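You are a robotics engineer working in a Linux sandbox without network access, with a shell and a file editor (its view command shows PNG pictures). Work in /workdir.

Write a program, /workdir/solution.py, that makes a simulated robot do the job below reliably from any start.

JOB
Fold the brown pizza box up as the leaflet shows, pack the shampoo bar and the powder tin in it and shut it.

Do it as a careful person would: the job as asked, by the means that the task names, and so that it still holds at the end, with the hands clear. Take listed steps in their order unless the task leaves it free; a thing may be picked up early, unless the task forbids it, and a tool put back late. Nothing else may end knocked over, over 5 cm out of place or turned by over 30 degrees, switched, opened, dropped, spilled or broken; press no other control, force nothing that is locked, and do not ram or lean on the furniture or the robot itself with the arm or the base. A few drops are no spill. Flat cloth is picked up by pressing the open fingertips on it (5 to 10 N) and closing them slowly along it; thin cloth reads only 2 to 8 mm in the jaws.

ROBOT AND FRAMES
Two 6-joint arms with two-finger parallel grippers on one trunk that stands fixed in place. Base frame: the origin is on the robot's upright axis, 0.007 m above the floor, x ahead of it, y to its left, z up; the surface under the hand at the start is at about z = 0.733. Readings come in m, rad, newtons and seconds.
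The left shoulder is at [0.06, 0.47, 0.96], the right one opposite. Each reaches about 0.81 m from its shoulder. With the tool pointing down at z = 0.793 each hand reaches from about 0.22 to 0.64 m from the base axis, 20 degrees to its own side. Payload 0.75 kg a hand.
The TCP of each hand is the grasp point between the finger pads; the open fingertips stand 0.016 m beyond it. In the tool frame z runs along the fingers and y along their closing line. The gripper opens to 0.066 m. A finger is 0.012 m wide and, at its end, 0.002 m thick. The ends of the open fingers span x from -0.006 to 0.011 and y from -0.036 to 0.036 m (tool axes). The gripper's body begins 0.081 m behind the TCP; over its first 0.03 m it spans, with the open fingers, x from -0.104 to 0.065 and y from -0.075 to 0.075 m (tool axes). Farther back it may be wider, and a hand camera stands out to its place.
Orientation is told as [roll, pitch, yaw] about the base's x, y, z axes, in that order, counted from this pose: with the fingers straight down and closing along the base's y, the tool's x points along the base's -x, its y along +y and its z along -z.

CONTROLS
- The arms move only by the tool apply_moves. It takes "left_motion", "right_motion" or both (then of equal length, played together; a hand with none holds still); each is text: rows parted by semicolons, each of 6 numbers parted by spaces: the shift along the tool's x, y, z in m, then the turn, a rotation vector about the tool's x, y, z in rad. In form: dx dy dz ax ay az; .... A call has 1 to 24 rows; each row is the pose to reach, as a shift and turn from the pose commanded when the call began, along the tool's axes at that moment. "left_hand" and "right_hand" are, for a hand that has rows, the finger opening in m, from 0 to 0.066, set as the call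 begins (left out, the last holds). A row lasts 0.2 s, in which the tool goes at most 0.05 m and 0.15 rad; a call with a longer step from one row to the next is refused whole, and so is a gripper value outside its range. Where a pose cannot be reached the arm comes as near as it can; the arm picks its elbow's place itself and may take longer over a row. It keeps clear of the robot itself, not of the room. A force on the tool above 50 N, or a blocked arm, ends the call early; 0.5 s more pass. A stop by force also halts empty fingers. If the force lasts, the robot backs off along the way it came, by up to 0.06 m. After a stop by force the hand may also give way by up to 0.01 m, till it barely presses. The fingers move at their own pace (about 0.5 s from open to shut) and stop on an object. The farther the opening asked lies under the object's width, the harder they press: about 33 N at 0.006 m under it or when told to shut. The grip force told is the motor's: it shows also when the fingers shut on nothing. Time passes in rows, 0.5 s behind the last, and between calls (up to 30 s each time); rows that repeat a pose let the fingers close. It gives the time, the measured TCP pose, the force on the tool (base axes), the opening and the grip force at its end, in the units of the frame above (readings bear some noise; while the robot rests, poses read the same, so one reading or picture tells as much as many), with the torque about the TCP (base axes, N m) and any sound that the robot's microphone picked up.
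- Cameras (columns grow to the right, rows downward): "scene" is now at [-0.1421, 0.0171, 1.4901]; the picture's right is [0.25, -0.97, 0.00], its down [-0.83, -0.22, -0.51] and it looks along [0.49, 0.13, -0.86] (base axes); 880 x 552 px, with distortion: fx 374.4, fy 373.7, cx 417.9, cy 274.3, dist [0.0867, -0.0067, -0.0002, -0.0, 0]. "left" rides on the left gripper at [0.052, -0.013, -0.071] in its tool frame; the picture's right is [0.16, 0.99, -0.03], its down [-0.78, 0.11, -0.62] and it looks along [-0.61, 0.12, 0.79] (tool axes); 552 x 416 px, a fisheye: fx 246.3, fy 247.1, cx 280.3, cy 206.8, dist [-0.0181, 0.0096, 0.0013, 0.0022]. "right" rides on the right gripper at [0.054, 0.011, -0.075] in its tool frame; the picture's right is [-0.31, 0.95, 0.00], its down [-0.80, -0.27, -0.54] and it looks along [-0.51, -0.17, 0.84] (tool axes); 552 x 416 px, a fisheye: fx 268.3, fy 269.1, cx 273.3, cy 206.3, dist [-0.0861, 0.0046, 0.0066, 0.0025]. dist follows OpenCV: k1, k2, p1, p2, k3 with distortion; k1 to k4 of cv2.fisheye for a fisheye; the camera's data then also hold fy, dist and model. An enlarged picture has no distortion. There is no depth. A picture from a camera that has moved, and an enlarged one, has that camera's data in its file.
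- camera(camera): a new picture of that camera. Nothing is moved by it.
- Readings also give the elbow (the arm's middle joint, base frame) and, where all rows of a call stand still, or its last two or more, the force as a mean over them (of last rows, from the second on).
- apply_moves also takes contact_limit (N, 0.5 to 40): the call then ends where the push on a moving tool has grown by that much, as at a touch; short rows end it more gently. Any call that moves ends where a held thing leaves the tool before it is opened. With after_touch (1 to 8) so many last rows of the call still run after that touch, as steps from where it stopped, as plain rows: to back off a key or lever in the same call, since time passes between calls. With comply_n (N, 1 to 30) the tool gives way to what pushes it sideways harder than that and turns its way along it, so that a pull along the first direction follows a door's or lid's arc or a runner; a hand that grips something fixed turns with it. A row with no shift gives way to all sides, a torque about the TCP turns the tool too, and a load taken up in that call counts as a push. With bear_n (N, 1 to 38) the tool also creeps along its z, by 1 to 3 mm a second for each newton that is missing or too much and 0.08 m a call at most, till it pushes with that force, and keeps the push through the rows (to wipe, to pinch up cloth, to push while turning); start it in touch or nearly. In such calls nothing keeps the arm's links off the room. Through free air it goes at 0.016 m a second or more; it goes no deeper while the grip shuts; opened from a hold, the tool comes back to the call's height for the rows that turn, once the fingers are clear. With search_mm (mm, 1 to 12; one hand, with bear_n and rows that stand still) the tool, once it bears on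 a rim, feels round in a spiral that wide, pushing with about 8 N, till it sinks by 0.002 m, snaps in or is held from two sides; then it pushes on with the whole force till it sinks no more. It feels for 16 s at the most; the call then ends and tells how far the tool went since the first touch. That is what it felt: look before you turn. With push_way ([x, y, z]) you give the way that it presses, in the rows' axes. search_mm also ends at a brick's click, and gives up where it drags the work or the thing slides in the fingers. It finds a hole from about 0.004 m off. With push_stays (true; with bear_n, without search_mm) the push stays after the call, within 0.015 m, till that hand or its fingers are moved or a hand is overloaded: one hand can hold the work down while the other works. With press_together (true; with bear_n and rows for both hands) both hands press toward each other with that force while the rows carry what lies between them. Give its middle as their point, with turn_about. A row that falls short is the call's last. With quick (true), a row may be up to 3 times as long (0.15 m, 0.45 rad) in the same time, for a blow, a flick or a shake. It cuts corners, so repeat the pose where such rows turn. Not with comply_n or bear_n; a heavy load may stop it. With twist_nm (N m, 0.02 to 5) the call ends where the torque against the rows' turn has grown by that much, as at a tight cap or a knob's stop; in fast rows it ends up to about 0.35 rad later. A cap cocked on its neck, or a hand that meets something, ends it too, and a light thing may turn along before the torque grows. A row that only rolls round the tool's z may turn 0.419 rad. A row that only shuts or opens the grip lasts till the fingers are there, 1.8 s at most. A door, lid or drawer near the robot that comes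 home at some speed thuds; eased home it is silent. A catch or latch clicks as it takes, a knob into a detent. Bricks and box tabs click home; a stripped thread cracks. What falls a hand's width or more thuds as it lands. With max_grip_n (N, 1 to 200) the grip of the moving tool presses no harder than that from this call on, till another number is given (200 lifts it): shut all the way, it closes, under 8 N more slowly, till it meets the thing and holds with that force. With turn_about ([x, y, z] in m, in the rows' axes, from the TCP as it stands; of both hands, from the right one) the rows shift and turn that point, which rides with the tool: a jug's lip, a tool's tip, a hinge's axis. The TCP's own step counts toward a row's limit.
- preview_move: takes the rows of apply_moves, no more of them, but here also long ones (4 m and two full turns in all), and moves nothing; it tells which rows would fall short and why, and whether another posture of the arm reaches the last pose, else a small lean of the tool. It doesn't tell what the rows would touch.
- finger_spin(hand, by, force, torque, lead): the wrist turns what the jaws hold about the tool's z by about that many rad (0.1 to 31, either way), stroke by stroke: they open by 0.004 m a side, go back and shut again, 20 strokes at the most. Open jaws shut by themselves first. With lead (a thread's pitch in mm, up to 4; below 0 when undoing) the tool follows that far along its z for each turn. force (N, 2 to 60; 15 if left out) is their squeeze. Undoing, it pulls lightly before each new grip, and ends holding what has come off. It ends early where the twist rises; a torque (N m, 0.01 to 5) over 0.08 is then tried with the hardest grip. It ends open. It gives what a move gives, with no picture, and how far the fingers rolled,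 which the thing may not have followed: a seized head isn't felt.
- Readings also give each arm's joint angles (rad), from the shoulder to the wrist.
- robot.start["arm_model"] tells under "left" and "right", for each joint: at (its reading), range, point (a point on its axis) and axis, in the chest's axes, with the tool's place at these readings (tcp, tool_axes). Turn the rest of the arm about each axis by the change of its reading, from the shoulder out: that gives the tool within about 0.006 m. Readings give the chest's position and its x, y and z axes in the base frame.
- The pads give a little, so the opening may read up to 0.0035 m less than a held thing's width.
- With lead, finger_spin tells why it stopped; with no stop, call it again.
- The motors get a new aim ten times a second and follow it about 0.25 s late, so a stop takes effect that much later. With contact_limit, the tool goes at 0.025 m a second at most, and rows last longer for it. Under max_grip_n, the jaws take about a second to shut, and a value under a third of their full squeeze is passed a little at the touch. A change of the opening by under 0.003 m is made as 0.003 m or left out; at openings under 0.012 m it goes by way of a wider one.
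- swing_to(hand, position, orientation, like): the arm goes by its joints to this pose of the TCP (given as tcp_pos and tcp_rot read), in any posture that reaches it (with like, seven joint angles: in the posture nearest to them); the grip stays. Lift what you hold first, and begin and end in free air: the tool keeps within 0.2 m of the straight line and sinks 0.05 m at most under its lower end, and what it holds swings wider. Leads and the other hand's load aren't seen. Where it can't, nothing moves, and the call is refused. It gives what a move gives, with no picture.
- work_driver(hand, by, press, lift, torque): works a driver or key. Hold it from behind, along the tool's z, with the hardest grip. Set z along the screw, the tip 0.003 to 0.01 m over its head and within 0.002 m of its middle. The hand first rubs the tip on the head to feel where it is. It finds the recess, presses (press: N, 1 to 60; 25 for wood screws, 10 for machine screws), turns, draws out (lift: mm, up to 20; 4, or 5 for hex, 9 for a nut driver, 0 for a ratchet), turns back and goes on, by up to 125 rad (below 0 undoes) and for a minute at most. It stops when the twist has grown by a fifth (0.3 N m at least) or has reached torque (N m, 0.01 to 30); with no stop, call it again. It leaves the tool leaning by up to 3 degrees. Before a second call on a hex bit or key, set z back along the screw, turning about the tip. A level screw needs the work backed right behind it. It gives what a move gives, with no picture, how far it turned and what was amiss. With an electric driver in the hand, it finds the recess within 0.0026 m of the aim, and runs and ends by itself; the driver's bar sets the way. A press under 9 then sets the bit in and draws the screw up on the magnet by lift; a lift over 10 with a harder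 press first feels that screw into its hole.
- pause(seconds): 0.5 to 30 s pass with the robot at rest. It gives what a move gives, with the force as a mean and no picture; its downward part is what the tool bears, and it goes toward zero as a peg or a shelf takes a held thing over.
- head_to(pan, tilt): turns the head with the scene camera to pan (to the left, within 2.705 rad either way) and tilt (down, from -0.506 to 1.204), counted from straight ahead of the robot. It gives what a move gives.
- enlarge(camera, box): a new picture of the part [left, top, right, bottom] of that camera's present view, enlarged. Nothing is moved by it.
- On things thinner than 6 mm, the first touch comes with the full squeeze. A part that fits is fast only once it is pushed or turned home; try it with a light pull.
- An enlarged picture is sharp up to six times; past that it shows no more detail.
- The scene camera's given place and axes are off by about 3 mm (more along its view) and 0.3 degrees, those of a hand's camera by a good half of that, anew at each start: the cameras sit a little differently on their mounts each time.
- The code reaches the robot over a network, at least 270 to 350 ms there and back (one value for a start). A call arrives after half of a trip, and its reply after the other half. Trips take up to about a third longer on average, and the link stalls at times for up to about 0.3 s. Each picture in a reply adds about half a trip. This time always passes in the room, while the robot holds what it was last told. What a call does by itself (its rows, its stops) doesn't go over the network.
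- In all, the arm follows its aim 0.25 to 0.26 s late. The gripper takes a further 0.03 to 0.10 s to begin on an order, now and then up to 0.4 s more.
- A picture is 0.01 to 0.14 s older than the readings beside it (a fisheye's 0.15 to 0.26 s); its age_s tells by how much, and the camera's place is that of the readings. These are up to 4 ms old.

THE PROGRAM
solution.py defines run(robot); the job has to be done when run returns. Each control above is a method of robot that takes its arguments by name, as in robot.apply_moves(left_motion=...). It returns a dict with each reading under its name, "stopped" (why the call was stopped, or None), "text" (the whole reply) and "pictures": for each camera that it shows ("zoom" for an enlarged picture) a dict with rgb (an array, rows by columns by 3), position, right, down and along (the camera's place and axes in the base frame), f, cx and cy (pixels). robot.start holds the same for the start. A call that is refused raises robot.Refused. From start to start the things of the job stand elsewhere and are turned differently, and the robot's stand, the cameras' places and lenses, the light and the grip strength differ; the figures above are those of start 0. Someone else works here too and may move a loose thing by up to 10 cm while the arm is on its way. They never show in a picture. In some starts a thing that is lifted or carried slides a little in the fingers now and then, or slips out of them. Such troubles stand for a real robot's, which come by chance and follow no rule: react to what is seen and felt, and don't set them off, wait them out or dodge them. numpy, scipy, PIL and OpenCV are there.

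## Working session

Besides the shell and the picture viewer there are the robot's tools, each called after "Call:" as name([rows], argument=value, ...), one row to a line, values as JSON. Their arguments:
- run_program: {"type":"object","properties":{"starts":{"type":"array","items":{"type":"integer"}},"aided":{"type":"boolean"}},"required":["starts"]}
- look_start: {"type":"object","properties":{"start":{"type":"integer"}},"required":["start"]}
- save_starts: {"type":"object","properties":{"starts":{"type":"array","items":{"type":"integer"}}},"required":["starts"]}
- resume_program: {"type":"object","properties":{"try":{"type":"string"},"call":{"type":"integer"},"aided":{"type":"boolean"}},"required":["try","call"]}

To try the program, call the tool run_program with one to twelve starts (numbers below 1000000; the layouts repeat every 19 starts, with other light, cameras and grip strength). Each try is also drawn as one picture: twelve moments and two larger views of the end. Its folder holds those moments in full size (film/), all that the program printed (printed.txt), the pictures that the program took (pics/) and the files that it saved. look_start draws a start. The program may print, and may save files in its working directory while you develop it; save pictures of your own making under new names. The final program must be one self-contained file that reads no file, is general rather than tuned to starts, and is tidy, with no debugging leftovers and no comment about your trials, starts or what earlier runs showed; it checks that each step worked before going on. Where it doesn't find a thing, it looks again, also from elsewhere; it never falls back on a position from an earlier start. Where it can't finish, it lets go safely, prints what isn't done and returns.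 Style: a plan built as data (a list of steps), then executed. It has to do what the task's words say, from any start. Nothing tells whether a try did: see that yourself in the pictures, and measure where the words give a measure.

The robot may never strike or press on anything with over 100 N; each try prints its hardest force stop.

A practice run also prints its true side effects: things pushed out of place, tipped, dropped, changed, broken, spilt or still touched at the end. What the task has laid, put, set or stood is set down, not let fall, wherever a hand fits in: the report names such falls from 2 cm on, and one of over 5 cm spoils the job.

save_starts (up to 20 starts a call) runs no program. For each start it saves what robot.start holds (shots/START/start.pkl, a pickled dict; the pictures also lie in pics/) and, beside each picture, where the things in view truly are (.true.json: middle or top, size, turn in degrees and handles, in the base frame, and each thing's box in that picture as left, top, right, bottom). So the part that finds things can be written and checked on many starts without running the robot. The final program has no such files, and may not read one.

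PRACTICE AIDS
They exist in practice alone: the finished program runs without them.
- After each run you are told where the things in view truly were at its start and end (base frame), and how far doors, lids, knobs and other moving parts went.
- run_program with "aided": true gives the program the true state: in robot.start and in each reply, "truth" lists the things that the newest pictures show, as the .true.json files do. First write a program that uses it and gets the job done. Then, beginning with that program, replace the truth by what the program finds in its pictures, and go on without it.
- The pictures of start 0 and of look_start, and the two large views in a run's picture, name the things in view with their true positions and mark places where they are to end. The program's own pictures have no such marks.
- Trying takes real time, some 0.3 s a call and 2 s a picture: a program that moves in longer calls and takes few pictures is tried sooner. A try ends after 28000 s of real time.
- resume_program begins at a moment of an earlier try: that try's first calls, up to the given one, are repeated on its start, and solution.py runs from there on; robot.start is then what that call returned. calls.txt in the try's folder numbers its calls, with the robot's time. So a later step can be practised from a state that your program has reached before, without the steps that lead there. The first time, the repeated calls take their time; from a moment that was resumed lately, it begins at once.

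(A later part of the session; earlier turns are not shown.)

```bash
cd /workdir && cat src/60_fold.py
```

```text
# ------------------------------------------------------------------------------ room to work in
# A stand is where on the bench the box is best worked on. It tells where along the box's y the
# work lies, the best x, y and heading for that point, how much of a departure from each matters
# alike, and how far the work reaches along the box's own x and y.

Stand = namedtuple('Stand', 'focus best tolerance reach')
FLAT_STAND = Stand(0, (390, -160, 0), (30, 70, 20), (140, 185))
SIDE_STAND = Stand(-92, (398, -277, 3), (10, 45, 9), (138, 195))
EAR_STAND = Stand(0, (362, -185, 3), (12, 30, 6), (122, 197))
ROLLING_STAND = Stand(0, (372, -175, 3), (10, 25, 7), (135, 110))
WING_STAND = Stand(0, (378, -45, 4), (7, 45, 3), (124, 104))
PACKING_STAND = Stand(0, (368, -45, 3), (10, 38, 6), (155, 104))
NOTCH, NOTCH_MOUTH, BLANK_MIDDLE = np.array([(97, -134, 0), (116, -144, 0), (0, -60, 0)])


def clutter(job):
    """Points on the outlines of all else that is on the bench, and of the bench itself.

    Those that the box has come to hide are kept from the last look.
    """
    middle, reach = np.array([440, -180, job.level(0)]), np.array([201, 480])
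    view = job.close_up_around(middle, reach)
    return np.vstack([outlines(job.box, view, middle, reach, 0, 3),
                      job.clutter[veiled(job.box, view, job.clutter, middle[2])]])


def misfit(job, stand, place):
    """How far a pose is from a stand, and how deep it takes box and hands into the clutter."""
    far, front = stand.reach
    room = half_planes(np.array([(-105, front), (far - 35, front), (far, front - 60),
                                 (far, -340), (80, -340), (-105, -70)]))
    depths = (room[2] - carry(inverse(place), job.clutter)[:, :2] @ room[:2]).min(axis=1)
    spot = np.r_[carry(place, stand.focus * Y)[:2], heading(place[:, 0])]
    return (depths.max(initial=0) / 5) ** 2 + np.sum(((spot - stand.best) / stand.tolerance) ** 2)


def stand_place(job, stand):
    """The pose nearest to a stand at which the box and the hands keep clear of the clutter."""
    steps = np.mgrid[-1.5:2.1:0.5, -5:1.1:0.25, -2.5:2.6:0.5].reshape(3, -1).T
    return min((pose((x, y, job.level(0)), turn(angle * Z)) @ pose(-stand.focus * Y)
                for x, y, angle in stand.best + stand.tolerance * steps),
               key=lambda place: misfit(job, stand, place))


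def pin(job, arm, point, axes, force, opening=WIDE_OPEN):
    """Holds the box down by setting both fingertips on one of its points."""
    place = job.box.at(point, axes)
    if arm.push.any() and np.linalg.norm(difference(arm.aim, place)[:3]) < 6:
        arm.move(rows=3)
        return
    unpin(job, arm)
    arm.hop(shifted(place, 25 * Z), job.level(OVER_WALLS), opening)
    place = job.look().at(point, axes)
    arm.move(shifted(place, 25 * Z), shifted(place, 8 * Z), place, stride=8)
    arm.move(push=-force * Z, rows=4)
    if point[2] == CARD:
        arm.gauge()
        arm.move()


def unpin(job, arm):
    if arm.push.any():
        arm.move(push=NO_PUSH, rows=3)
        arm.move(shifted(arm.aim, 6 * Z), job.lifted(arm.aim), stride=15, rows=2)


def clear_view(job):
    for arm in job.arms:
        unpin(job, arm)
        if arm.aim[2, 3] < job.level(230):
            arm.travel(job.lifted(arm.aim, 230))
        arm.park()


def choose_goal(job, stand):
    clear_view(job)
    job.look()
    job.clutter = clutter(job)
    job.stand, job.goal = stand, stand_place(job, stand)


def strain(job, place):
    """Above zero if a blank's far side is too far off or too crowded to be pried up."""
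    from_hand = np.abs(carry(inverse(place), job.clutter)[:, :2] - (105, -35))
    crowding = np.sort(np.r_[np.full(10, -np.inf), ((50, 95) - from_hand).min(axis=1)])[-10]
    return max(job.right.stretch(place @ pose((100, 0, 60), upright(0, 0, 90))) - 565, crowding)


def towed(place, shift, steps=6):
    """Where a blank ends that is drawn along by its notch: it swings round as it trails."""
    for _ in range(steps):
        notch, middle = carry(place, [NOTCH, BLANK_MIDDLE])
        swing = np.cross(notch - middle, shift / steps) / (np.sum((notch - middle) ** 2) + 135 ** 2)
        place = shifted(swung(notch, np.degrees(swing)) @ place, shift / steps)
    return place


def tow_blank(job):
    """Hooks the fingers between the far wing and ear and draws the far side within reach."""
    arm = job.right

    def cost(shift):
        place = towed(job.box.place, shift)
        overreach = arm.stretch(pose(carry(place, NOTCH), leaning(azimuth, 8))) - 570
        return misfit(job, FLAT_STAND, place) + max(0, strain(job, place) / 4 + 5, overreach) ** 2

    for slack in (0, 4, 8, 12):
        choose_goal(job, FLAT_STAND)
        if strain(job, job.box.place) < slack:
            return
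        azimuth = heading(arm.shoulder - carry(job.box.place, NOTCH))
        axes = arm.roomiest([leaning(azimuth, lean) for lean in (8, 16, 24, 32)],
                            carry(job.box.place, [NOTCH_MOUTH]))
        arm.hop(pose(carry(job.box.place, NOTCH_MOUTH + 25 * Z), axes), job.level(OVER_WALLS), 0)
        mouth, notch = (pose(point, axes) for point in carry(job.look().place, [NOTCH_MOUTH, NOTCH]))
        shift = min((job.box.way(turn(angle * Z) @ X) * length
                     for angle in range(150, 271, 10) for length in range(20, 161, 14)), key=cost)
        arm.move(shifted(mouth, 25 * Z), shifted(mouth, 6 * Z), mouth, stride=8)
        arm.move(notch, push=2 * unit(notch[:3, 3] - mouth[:3, 3]) - 2.5 * Z, rows=5)
        arm.move(push=2.5 * (unit(shift) - Z), rows=2)
        arm.move(pose(notch[:3, 3] + shift, leaning(azimuth, 8)), stride=8)
        job.box = job.box.moved(towed(job.box.place, shift))
        unpin(job, arm)


def take_wall(job, grasp, flare=(0, 0, 0)):
    """The right hand grips a wall from above, whose top may lean out by twice the flare."""
    arm, wide = job.right, shifted(grasp, flare)
    arm.hop(job.lifted(job.box.place @ wide, 68), job.box.outline()[:, 2].max() + 30, 50)
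    place = job.look().place
    arm.move(job.lifted(place @ wide, 68), place @ wide, stride=15)
    arm.grip_card(place @ grasp, rows=5)


def leave_wall(job):
    job.right.move(grip=44, push=NO_PUSH, rows=3)
    job.right.move(job.lifted(job.right.aim))


def at_goal(job, slack=1):
    miss = difference(job.goal, job.look().place)
    return np.linalg.norm(miss[:2]) < 9 * slack and abs(miss[5]) < 3.5 * slack


def take_side(job, side, tilt=0, spin=90):
    """The right hand grips a raised side; returns its pose in the box's axes."""
    grasp = pose((SIDES[side] * HALF_WIDTH, -35 - tilt, 13), upright(0, tilt, spin))
    take_wall(job, grasp, 7 * SIDES[side] * X)
    return grasp


def bring_to_goal(job, grasp):
    job.right.move(job.goal @ grasp, stride=10, swivel=2)
    job.box = job.box.moved(job.goal)


def slide_box(job, stand):
    """Slides the box to a stand by a raised side, unless it stands well enough already."""
    if job.stand == stand and at_goal(job, slack=1.7):
        return
    choose_goal(job, stand)
    for _ in range(4):
        if at_goal(job) or misfit(job, stand, job.box.place) < 1.3:
            return
        distant = job.box.place[0, 3] > 425 and job.box.angles['near side'] > 60
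        bring_to_goal(job, take_side(job, 'near' if distant else 'far'))
        leave_wall(job)
    raise Trouble('the box does not stay where it is put')


# ------------------------------------------------------------------------------ sides and ears
# A pry suits a side that rests below some angle. It tells where along the crease the jaws bite,
# how far beyond it the inner fingertip is set down and comes to rest, and the forces at work.

Pry = namedtuple('Pry', 'below along landing out touch force bite narrowest')
PRIES = (Pry(14, -92, -4, 3, 8, 22, 20, 34), Pry(30, 0, -7, -6, 12, 12, 10, 30),
         Pry(180, 0, -7, -6, 10, 10, 16, 0))


def astride(box, panel, out, height, lean, opening):
    """The pose of jaws across the crease of a side, from the place of their inner fingertip.

    That tip is `out` beyond the crease and the hand leans outward by `lean`. Where it would come
    into line with the forearm, it also leans along the crease.
    """
    point, axis = CREASES[panel]
    outward, tilt = np.cross(Z, axis), turn(-lean * axis)
    bearing = heading(HALF_WIDTH * X - carry(inverse(box.place), SHOULDERS['right']))
    skew = np.clip(0.66 * (27 - bearing), 0, 22) * (panel == 'far side')
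    inner = outward * (point @ outward + out) + (height + 5.5 * sin(skew)) * Z
    return box.at(inner + tilt @ outward * opening / 2, tilt @ upright(0, skew, 90))


def as_felt(box, arm):
    """The box, shifted by as much as the hand that pins it has come to rest beside its aim."""
    return box.moved(shifted(box.place, arm.miss * (1, 1, 0)))


def pry(job, panel, lean):
    """Bends a lying side a little further up; tells whether the jaws have shut on its faces.

    One fingertip pins the card at the crease while the other bites the free edge and rocks
    upward. A flat side needs a hard bite, so the first tip then sits in the slit beside an ear.
    """
    arm, angle = job.right, job.box.angles[panel]
    _, along, landing, out, touch, force, bite, narrowest = next(
        stage for stage in PRIES if angle < stage.below)
    box, span = job.box.moved(job.box.at(along * Y)), WALL * cos(min(angle, 70)) - out - 1
    wide = span + 8 + out - landing
    arm.move(*(astride(box, panel, landing, height + WALL * sin(angle), lean, wide)
               for height in (24, 12)), grip=wide, stride=15, rows=2)
    arm.move(astride(box, panel, landing, 12, lean, wide), stride=15)
    arm.move(astride(box, panel, landing, CARD, lean, wide), stride=3)
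    arm.move(push=-touch * Z, rows=3)
    arm.gauge()
    if narrowest:
        arm.move(astride(box, panel, out, CARD, lean, span), grip=narrowest, squeeze=4 + bite / 5,
                 rows=7)
        box, span = as_felt(box, arm), arm.opening
        arm.move(astride(box, panel, out, CARD, lean, span), push=-force * Z, rows=2)
    arm.move(astride(box, panel, out, CARD, lean, span if narrowest else span / 2),
             grip=narrowest, squeeze=bite, rows=3 if narrowest else 6)
    if arm.opening > 12:
        span, leans = arm.opening, np.linspace(lean, -42, 24)
        arm.move(*(astride(box, panel, out, CARD, lean, span) for lean in leans))
        lean = leans[-1] + 9
        arm.move(astride(box, panel, out, CARD, lean, arm.opening), push=-8 * Z, rows=3)
    if 0.6 < arm.opening < 12:
        return True
    span = arm.opening + 4
    arm.move(astride(box, panel, out, CARD, lean, span), grip=span, push=NO_PUSH, rows=2)
    arm.move(shifted(arm.aim, 8 * Z), rows=2)
    arm.move(astride(box, panel, -6, 55, 0, wide), grip=wide, rows=6)
    return False


def raise_side(job, side):
    """Pries a side off the table until it can be gripped, and bends it past upright."""
    arm, panel = job.right, f'{side} side'
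    arm.hop(astride(job.look(), panel, -6, 60, 0, 60), job.level(OVER_WALLS), WIDE_OPEN)
    for lean in 3 * (2, 2.5, 1.5):
        flat = job.look({panel: (0, 110)}).angles[panel] < 4
        if pry(job, panel, lean if flat else 0):
            break
    else:
        raise Trouble('it does not come off the table')
    arm.move(astride(job.box, panel, -4, 4, 0, CARD), push=-5 * Z, rows=3)
    job.expect({panel: 90})
    box = job.look({panel: (0, 120)})
    arm.grip_card(astride(box, panel, -1.5, 4, 0, CARD), rows=4)
    arm.move(astride(box, panel, -3, 4, -41, CARD), swivel=3)
    arm.move(astride(box, panel, -1.5, 5, 5, CARD), push=NO_PUSH, swivel=4.5)
    arm.move(astride(box, panel, -15, 8, 0, 44), grip=44, rows=3)
    arm.move(job.lifted(arm.aim))
    job.expect({panel: 68})


def crease_side(job, side):
    """Bends a side so far over the base that it springs back to upright."""
    arm, panel, inside = job.right, f'{side} side', 38

    def bend(angle, force):
        lean = np.interp(angle, (76, 88, 109), (3, 16, 47))
        out, up, _ = turn((angle - lean) * Z) @ (WALL, -1.5, 0) + turn(-lean * Z) @ (inside, -1.5, 0)
        opening = max(out - 0.087 * up,
                      (inside * sin(angle) + 1.5 * cos(angle) + 1.5) / sin(angle - lean))
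        arm.move(astride(box, panel, -inside, CARD, -lean, opening), grip=opening - 2.5,
                 push=-force * Z, rows=3)

    arm.hop(astride(job.box, panel, -33, 70, 0, WIDE_OPEN), job.level(OVER_WALLS), WIDE_OPEN)
    box = job.look()
    arm.move(*(astride(box, panel, -33, height, 0, WIDE_OPEN) for height in (70, 14)), stride=15)
    arm.move(*(astride(box, panel, -inside, height, -3, WIDE_OPEN) for height in (9, CARD)), rows=3)
    arm.move(push=-16 * Z, rows=3)
    box = as_felt(box, arm)
    for angle in np.linspace(78, 141, 7):
        bend(angle, 20)
    for angle in (133, 122, 108, 93, 78):
        bend(angle, 12)
    arm.move(astride(box, panel, -inside, 8, 0, 60), grip=60, push=NO_PUSH, rows=2)
    arm.move(astride(box, panel, -28, OVER_WALLS, 0, 60))
    job.expect({panel: 80})


def hold_blank(job, across):
    """The left hand holds the blank down by its front edge, to one side of the middle."""
    point = np.array([28 if across > 0 else -40, 166, CARD])
    azimuths = heading(job.box.way(Y)) + np.array([0, -8, 8, -16, 16])
    axes = job.left.roomiest([leaning(azimuth, 38) for azimuth in azimuths],
                             carry(job.box.place, [point - 30 * Z, point + 25 * Z]))
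    pin(job, job.left, point, job.box.place[:3, :3].T @ axes, 16, 56)


def fold_ear(job, side, end, tilt):
    """Grips an ear from above and turns it so far in that it springs back to a right angle.

    The hand is tilted along the ear by as much as keeps it clear of the other hand.
    """
    arm, panel, across, along = job.right, f'{side} {end} ear', SIDES[side], ENDS[end]

    def grasp(angle, height=28):
        outward = np.array([-across * sin(angle), along * cos(angle), 0])
        return job.box.at((across * HALF_WIDTH, along * EAR_CREASE, height) + 42 * outward,
                          turn(heading(-across * outward) * Z) @ upright(tilt, 0, 0))

    start = job.box.angles[panel]
    arm.travel(with_axes(job.box.at((0, -30, OVER_WALLS)), arm.aim))
    hold_blank(job, -across)
    arm.travel(with_axes(arm.aim, grasp(start)))
    arm.hop(grasp(start, 64), job.level(64), 44)
    job.look()
    top = job.overbend(panel, 155)
    arm.move(grasp(start, 64), grasp(start), stride=15)
    arm.grip_card(squeeze=12, rows=6)
    arm.move(*map(grasp, np.linspace(start, top, 24)), swivel=7.5)
    arm.move(*map(grasp, np.linspace(top, 92, 11)), swivel=7.5)
    arm.move(grip=30, rows=3)
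    arm.move(grasp(100, 64))
    job.expect({panel: 85})


# ------------------------------------------------------------------------ front and back walls

TABS = 2
CLEAR_OF_FRONT = (-22, -90)


def on_inner_wall(wall, roll, reach):
    """A point on the outside of the inner wall, near its near end and `reach` from its crease."""
    frame = Box(np.eye(4)).folded({'front wall': wall, 'roll': roll}).frames()['inner wall']
    return carry(frame, (-50, ROLL_CREASE + reach, -CARD / 2))


def raise_front(job):
    """The right hand tips the blank by its near side; the left gets under the front wall.

    As the wall comes up, the box is slid toward the left hand into the room that this frees.
    """
    left, right, opening = job.left, job.right, 34
    goal = stand_place(job, ROLLING_STAND)
    axes = left.roomiest([leaning(azimuth, 42, 90) for azimuth in (90, 82, 75, 100, 110)],
                         np.linspace(carry(job.box.place, (-50, 180, 10)),
                                     carry(goal, (-50, 50, 80)), 8))

    def scoop(point, place=None):
        place = job.box.place if place is None else place
        return pose(carry(place, point) - axes[:, 1] * opening / 2, axes)

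    unpin(job, left)
    take_side(job, 'near', *CLEAR_OF_FRONT)
    left.hop(scoop((-50, 200, 40)), job.level(OVER_WALLS), opening)
    start = job.look().place
    held = right.aim
    right.move(shifted(held, 14 * Z), rows=3)
    left.move(scoop((-50, 194, 40)), scoop((-50, 192, 8)))
    left.move(scoop((-50, 188, 1.5)), rows=3)
    left.move(scoop((-50, 164, 1.5)), stride=5)
    job.link.play(Stroke(left, [scoop(on_inner_wall(15, 8, 32))]), Stroke(right, [held], -4 * Z),
                  stride=6)
    left.move(*(scoop(on_inner_wall(*stage)) for stage in ((28, 10, 30), (45, 10, 26))), stride=8)
    places = [start @ nudge(difference(start, goal) * share) for share in (0.4, 0.75, 1, 1)]
    job.link.play(Stroke(left, [scoop(on_inner_wall(wall, 10, 26), place)
                                for wall, place in zip((58, 70, 82, 90), places)]),
                  Stroke(right, [place @ inverse(start) @ held for place in places]),
                  stride=7, swivel=1.7)
    job.box = job.box.moved(goal).folded({'front wall': 45})
    left.move(scoop((-50, 105, 95)), scoop((-50, 135, 120)), stride=12)
    leave_wall(job)


def turn_over(job):
    """The left hand turns the inner wall over the ears and holds it down there.

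    The right hand holds each side upright in turn, so that its ear slips in under the fold.
    """
    left, wall, roll = job.left, job.box.angles['front wall'], job.box.angles['roll']

    def finger(wall, roll, reach=33, short=0):
        overhang = (46 - reach) * max(0, cos(wall + 2 * roll))
        return job.box.at(on_inner_wall(wall, roll, reach) + (-5, overhang + short, 0),
                          leaning(np.interp(wall, (55, 90), (92, 130)), 35))

    def press(depth):
        left.move(finger(90, 45, 28), push=-3 * Z, stride=5)
        left.move(shifted(left.aim, -depth * Z), push=-4 * Z, rows=4)

    start, end = (wall, roll, 33 - roll / 2), (90, max(roll, 12), 33 - roll / 2)
    left.hop(job.lifted(finger(*start, 25), 115), job.level(130), 0)
    left.move(finger(*start, 25), stride=15)
    left.move(*(finger(*stage, 3) for stage in np.linspace(start, end, 10)), stride=10)
    left.move(finger(90, max(roll, 28), 34), push=job.box.way((0, -2, -1)), stride=5)
    press(4)
    job.bends['roll'] = 45
    job.expect({'front wall': 90, 'roll': 40, 'far front ear': 104, 'near front ear': 90,
                'near side': 84, 'far side': 82})
    leave_wall(job)
    take_side(job, 'far', *CLEAR_OF_FRONT)
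    job.right.move(push=-4 * Z, rows=2)
    left.move(finger(90, 38, 28), push=NO_PUSH, rows=4)
    press(10)


def catch_fold(job):
    """The left hand takes the turned-over wall astride and holds it upright."""
    left, wall, roll = job.left, job.box.angles['front wall'], job.box.angles['roll']

    def saddle(wall, offset):
        return job.box.at(on_inner_wall(wall, roll, 0) + offset, leaning(102, 42, 90))

    left.hop(saddle(wall, (-5, 30, 45)), job.level(130), 44)
    left.move(*(saddle(angle, (-5, -5, -2)) for angle in np.linspace(wall, 88, 6)), stride=10)
    left.move(saddle(92, (-5, -9, -12)), grip=34, push=-8 * Z, rows=5)


def roll_front(job):
    """Gets the left hand to hold the front wall upright with its inner wall over the ears."""
    job.stand, job.goal = ROLLING_STAND, stand_place(job, ROLLING_STAND)
    bring_to_goal(job, take_side(job, 'near', *CLEAR_OF_FRONT))
    job.right.move(push=-4 * Z, rows=2)
    job.expect({'near side': 90, 'roll': KEPT_BEND * job.bends.get('roll', 3)})
    rolled = job.look({'front wall': (15, 92)}).angles['roll'] > 42
    (catch_fold if rolled else turn_over)(job)
    job.expect({'front wall': 88, 'roll': 54, 'far front ear': 90, 'near front ear': 90,
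                'near side': 88, 'far side': 88})
    leave_wall(job)


def lock_front(job):
    """The right hand squeezes the rolled wall together; the left presses its tabs home.

    The jaws shut on a slant, which lifts the tabs over the floor instead of wedging them on it.
    """
    left, right = job.left, job.right

    def clamp(y, height, lean=0):
        return job.box.at((45, y, height), upright(14, lean, 0))

    def on_top(y, height):
        return job.box.at((-52, y, height), leaning(138, 40))

    right.hop(clamp(10, OVER_WALLS, -10), job.level(OVER_WALLS), 54)
    job.look()
    right.move(clamp(71, 80, 12))
    right.move(clamp(71, 42, 12), stride=7)
    right.move(clamp(62, 33, 8), grip=33, rows=4)
    right.move(clamp(63, 26), rows=3)
    left.move(shifted(left.aim, 30 * Z), on_top(58, 72), push=NO_PUSH, stride=10)
    left.move(on_top(58, 47), stride=6)
    for slant, first, meanwhile, last in ((6, 18, 10, 26), (8, 25, 20, 31), (10, 30, 4, 34)):
        left.move(push=-first * Z, rows=3)
        right.move(clamp(66, 11, -slant), grip=27, push=-2 * Z, rows=4)
        right.move(clamp(69, 11, -slant), grip=20, rows=3)
        left.move(push=-meanwhile * Z, rows=2)
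        right.move(clamp(73, 13, 2), grip=0, push=NO_PUSH, rows=8)
        job.bends['roll'] = 90
        if 5 < right.opening < 12:
            right.move(clamp(73, 12), grip=0, squeeze=8, push=-7 * Z, rows=3)
            left.move(push=-last * Z, rows=8)
        if job.link.clicks >= TABS:
            break
    leave_wall(job)
    left.move(push=-28 * Z, rows=12)
    unpin(job, left)
    clear_view(job)


def front_locked(job):
    """A check that both tabs have clicked and that the front wall stays upright by itself."""
    shut, sprung = ({'front wall': angle, 'roll': angle} for angle in (90, KEPT_BEND * 90))
    if job.link.clicks < TABS:
        return False
    job.expect(shut)
    holds = job.look({'front wall': (15, 92), 'roll': (50, 90)}).angles['front wall'] > 78
    job.expect(shut if holds else sprung)
    job.link.clicks *= holds
    return holds


def raise_back_wall(job):
    """Holding the front wall, tips the box up onto its back wall and down again."""
    arm, grasp = job.right, pose((0, 73, 18), upright(0, 0, 0))
    take_wall(job, grasp)
    bring_to_goal(job, grasp)
    tipped = [job.box.place @ swung((0, -HALF_LENGTH, CARD / 2), angle * X) @ grasp
              for angle in np.linspace(0, 93, 24)]
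    arm.move(*tipped, push=-4 * Z)
    arm.move(*tipped[::-1], push=NO_PUSH)
    job.expect({'back wall': 33, 'lid': 3})
    leave_wall(job)
    clear_view(job)


# -------------------------------------------------------------------------------------- the lid

def brace(job):
    """The left hand holds the box down by the top of its front wall."""
    if not job.left.push.any():
        pin(job, job.left, (0, 66, 51), upright(0, 50, -90), 18)


def behind_lid(job, target, opening):
    """Brings the right hand round the raised lid to a pose behind it."""
    arm, box = job.right, job.box
    if carry(inverse(box.place), arm.aim[:3, 3])[1] > -140 or arm.aim[2, 3] > job.level(250):
        arm.travel(job.lifted(arm.aim, 250), box.at((-40, -320, 250), upright(0, -40, 0)))
    edge = carry(inverse(box.place) @ box.frames()['lid'], (0, FLAP_CREASE - 45, 0))[1] - 35
    ends = [shifted(place, box.way(Y) * min(0, edge - carry(inverse(box.place), place[:3, 3])[1]))
            for place in (arm.aim, target)]
    arm.travel(*ends, target, grip=opening)
    arm.settle()


def fold_lid_panel(job, panel, point, slant, lifts):
    """Grips a wing or the flap by its faces and bends it over, with the lid at the given lifts."""
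    arm, back = job.right, np.array([sin(slant), -cos(slant), 0])

    def grasp(lift, angle, short=0):
        frame = job.box.folded({'back wall': lift, panel: angle}).frames()[panel]
        return frame @ pose(np.r_[point, 0] + short * back, pointing(-back, Z))

    def sweep(start, end, count):
        arm.move(*(grasp(*stage) for stage in np.linspace(start, end, count)), swivel=7.5)

    brace(job)
    rest, start = job.box.angles['back wall'], job.box.angles[panel]
    low = max(rest, 38)
    behind_lid(job, with_axes(grasp(rest, start, 55), grasp(low, start)), 50)
    rest = job.look().angles['back wall']
    arm.move(*(with_axes(grasp(rest, start, short), grasp(low, start)) for short in (55, 0)),
             stride=15)
    arm.grip_card(grasp(low, start), squeeze=15, rows=7)
    sweep((low, start), (lifts[0] or low, start), 10)
    sweep((lifts[0] or low, start), (lifts[1], 119), 22)
    sweep((lifts[1], 119), (rest + 3, 61), 14)
    arm.move(grip=34, rows=3)
    arm.move(grasp(rest + 3, 61, 60 if panel == 'flap' else 110))
    job.expect({panel: 59})


def crease_wing(job, side):
    """Takes a half-raised wing from edge to edge and bends it until it stays at a right angle."""
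    arm, panel, outward = job.right, f'{side} wing', SIDES[side] * X

    def grasp(lift, angle, short=0):
        frame = job.box.folded({'back wall': lift, panel: angle}).frames()[panel]
        return frame @ pose(96 * outward + (0, -215 - short, 0.5 + SIDES[side]),
                            pointing((0, cos(19), sin(19)), outward))

    def sweep(start, end, count):
        arm.move(*(grasp(*stage) for stage in np.linspace(start, end, count)))

    brace(job)
    rest, start = job.box.angles['back wall'], job.box.angles[panel]
    behind_lid(job, with_axes(grasp(rest, start, 105), grasp(max(rest, 42), start)), WIDE_OPEN)
    rest = job.look().angles['back wall']
    top = job.overbend(panel, 167)
    arm.move(*(with_axes(grasp(rest, start, short), arm.aim) for short in (105, 0)), stride=15)
    arm.move(grasp(rest + 8, start), grip=50, rows=3)
    arm.move(grip=30, squeeze=12, rows=6)
    if not 34 < arm.opening < 47:
        raise Trouble('the wing is not between the fingers')
    sweep((rest + 8, start), (70, start), 6)
    sweep((70, start), (70, top), 24)
    sweep((70, top), (rest + 8, 95), 20)
    arm.move(grip=WIDE_OPEN, rows=3)
    arm.move(grasp(rest + 4, 95, 110))
    job.expect({panel: 90})


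def lid_frames(box, swing, flap=0):
    """The panels' frames with the lid swung by an angle from lying flat: 180 is shut."""
    wall = min(swing, 90)
    return box.folded({'back wall': wall, 'lid': swing - wall, 'flap': flap}).frames()


def crease_lid(job):
    """Pushes the lid over from behind, after which it stands about upright."""
    arm = job.right

    def push(swing, short=0):
        off = CARD / 2 + np.interp(swing, (60, 100, 180), (5, 3, 1)) + short
        point = carry(lid_frames(job.box, swing)['lid'], (0, LID_CREASE - 95, -off))
        return pose(point, job.box.way(upright(0, -np.interp(swing, (50, 180), (80, 10)), 90)))

    brace(job)
    start = job.box.angles['back wall'] + job.box.angles['lid']
    behind_lid(job, push(start, 14), 60)
    job.look()
    arm.move(*map(push, np.linspace(start - 2, 152, 24)))
    arm.move(*map(push, np.linspace(152, 70, 17)))
    job.expect({'back wall': 48, 'lid': 28})


def at_front(job, y, height):
    return job.box.at((0, y, height), upright(0, 55, -90))


def flap_inside(box):
    return box.angles['back wall'] + box.angles['lid'] > 162 and box.angles['flap'] > 76


def tuck_flap(job):
    """The right hand brings back wall and lid over while the left tucks the flap in."""
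    left, right = job.left, job.right

    def straddle(swing, short=0):
        behind = job.box.at((0, -80, 35))[:3, 3]
        line = carry(lid_frames(job.box, swing)['lid'],
                     np.linspace((0, LID_CREASE - 20, -2.5), (0, LID_CREASE - 70, -2.5), 200))
        on_lid = line[np.abs(np.linalg.norm(line - behind, axis=1) - 60).argmin()]
        axes = pointing(np.cross(on_lid - behind, job.box.way(X)), on_lid - behind)
        return pose((behind + on_lid) / 2 - short * job.box.way(Y), axes)

    def on_flap(swing, flap):
        point = carry(lid_frames(job.box, swing, flap)['flap'], (0, FLAP_CREASE - 20, -3.5))
        return with_axes(pose(point), at_front(job, 0, 0))

    if flap_inside(job.box):
        return
    brace(job)
    right.travel(straddle(125, 80), grip=60)
    right.settle()
    job.look()
    right.move(straddle(125, 50), *map(straddle, np.linspace(125, 155, 8)), stride=8)
    left.move(push=NO_PUSH, rows=3)
    left.move(at_front(job, 80, 58))
    for bend in (118, 126, 134):
        left.move(at_front(job, 120, 65), at_front(job, 120, 125))
        job.expect({'back wall': 88, 'lid': 60})
        angles = job.look({'lid': (30, 75), 'flap': (-20, 80)}).angles
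        if angles['back wall'] + angles['lid'] < 138:
            raise Trouble('the lid is caught on a wall')
        bends, swings = np.linspace(angles['flap'] - 35, bend, 12), np.linspace(155, 169, 10)
        left.move(shifted(on_flap(155, bends[0]), 10 * Z))
        left.move(*(on_flap(155, flap) for flap in bends), push=job.box.way((0, -2.5, -1)))
        job.link.play(Stroke(left, [on_flap(swing, bend) for swing in swings]),
                      Stroke(right, list(map(straddle, swings)), job.box.way((0, 3, -2))))
        left.move(at_front(job, 90, 68), push=NO_PUSH, stride=6)
        right.move(push=-2 * Z)
        left.move(at_front(job, 125, 85))
        job.expect({'back wall': 87, 'lid': 82, 'flap': 92})
        if flap_inside(job.look({'flap': (0, 92)})):
            return
        right.move(*map(straddle, swings[::-1]), push=NO_PUSH)
    raise Trouble('the flap does not go in')


def press_lid(job):
    """Presses the lid home and gives its creases time to take the new shape."""
    left, right = job.left, job.right
    left.hop(at_front(job, 50, 92), job.level(100), WIDE_OPEN)
    left.move(at_front(job, 52, 54), stride=6)
    left.move(push=-8 * Z, rows=4)
    if right.push.any():
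        right.move(right.aim @ pose(-60 * Z), push=NO_PUSH)
    job.link.call('pause', seconds=10)
    clear_view(job)
    job.expect({crease: 90 for crease in job.box.angles if crease})


def stays_shut(job):
    job.link.call('pause', seconds=10)
    box = job.look({'lid': (20, 100), 'back wall': (40, 90), 'flap': (-25, 90)})
    return box.angles['back wall'] + box.angles['lid'] > 176 and box.angles['flap'] > 45
```

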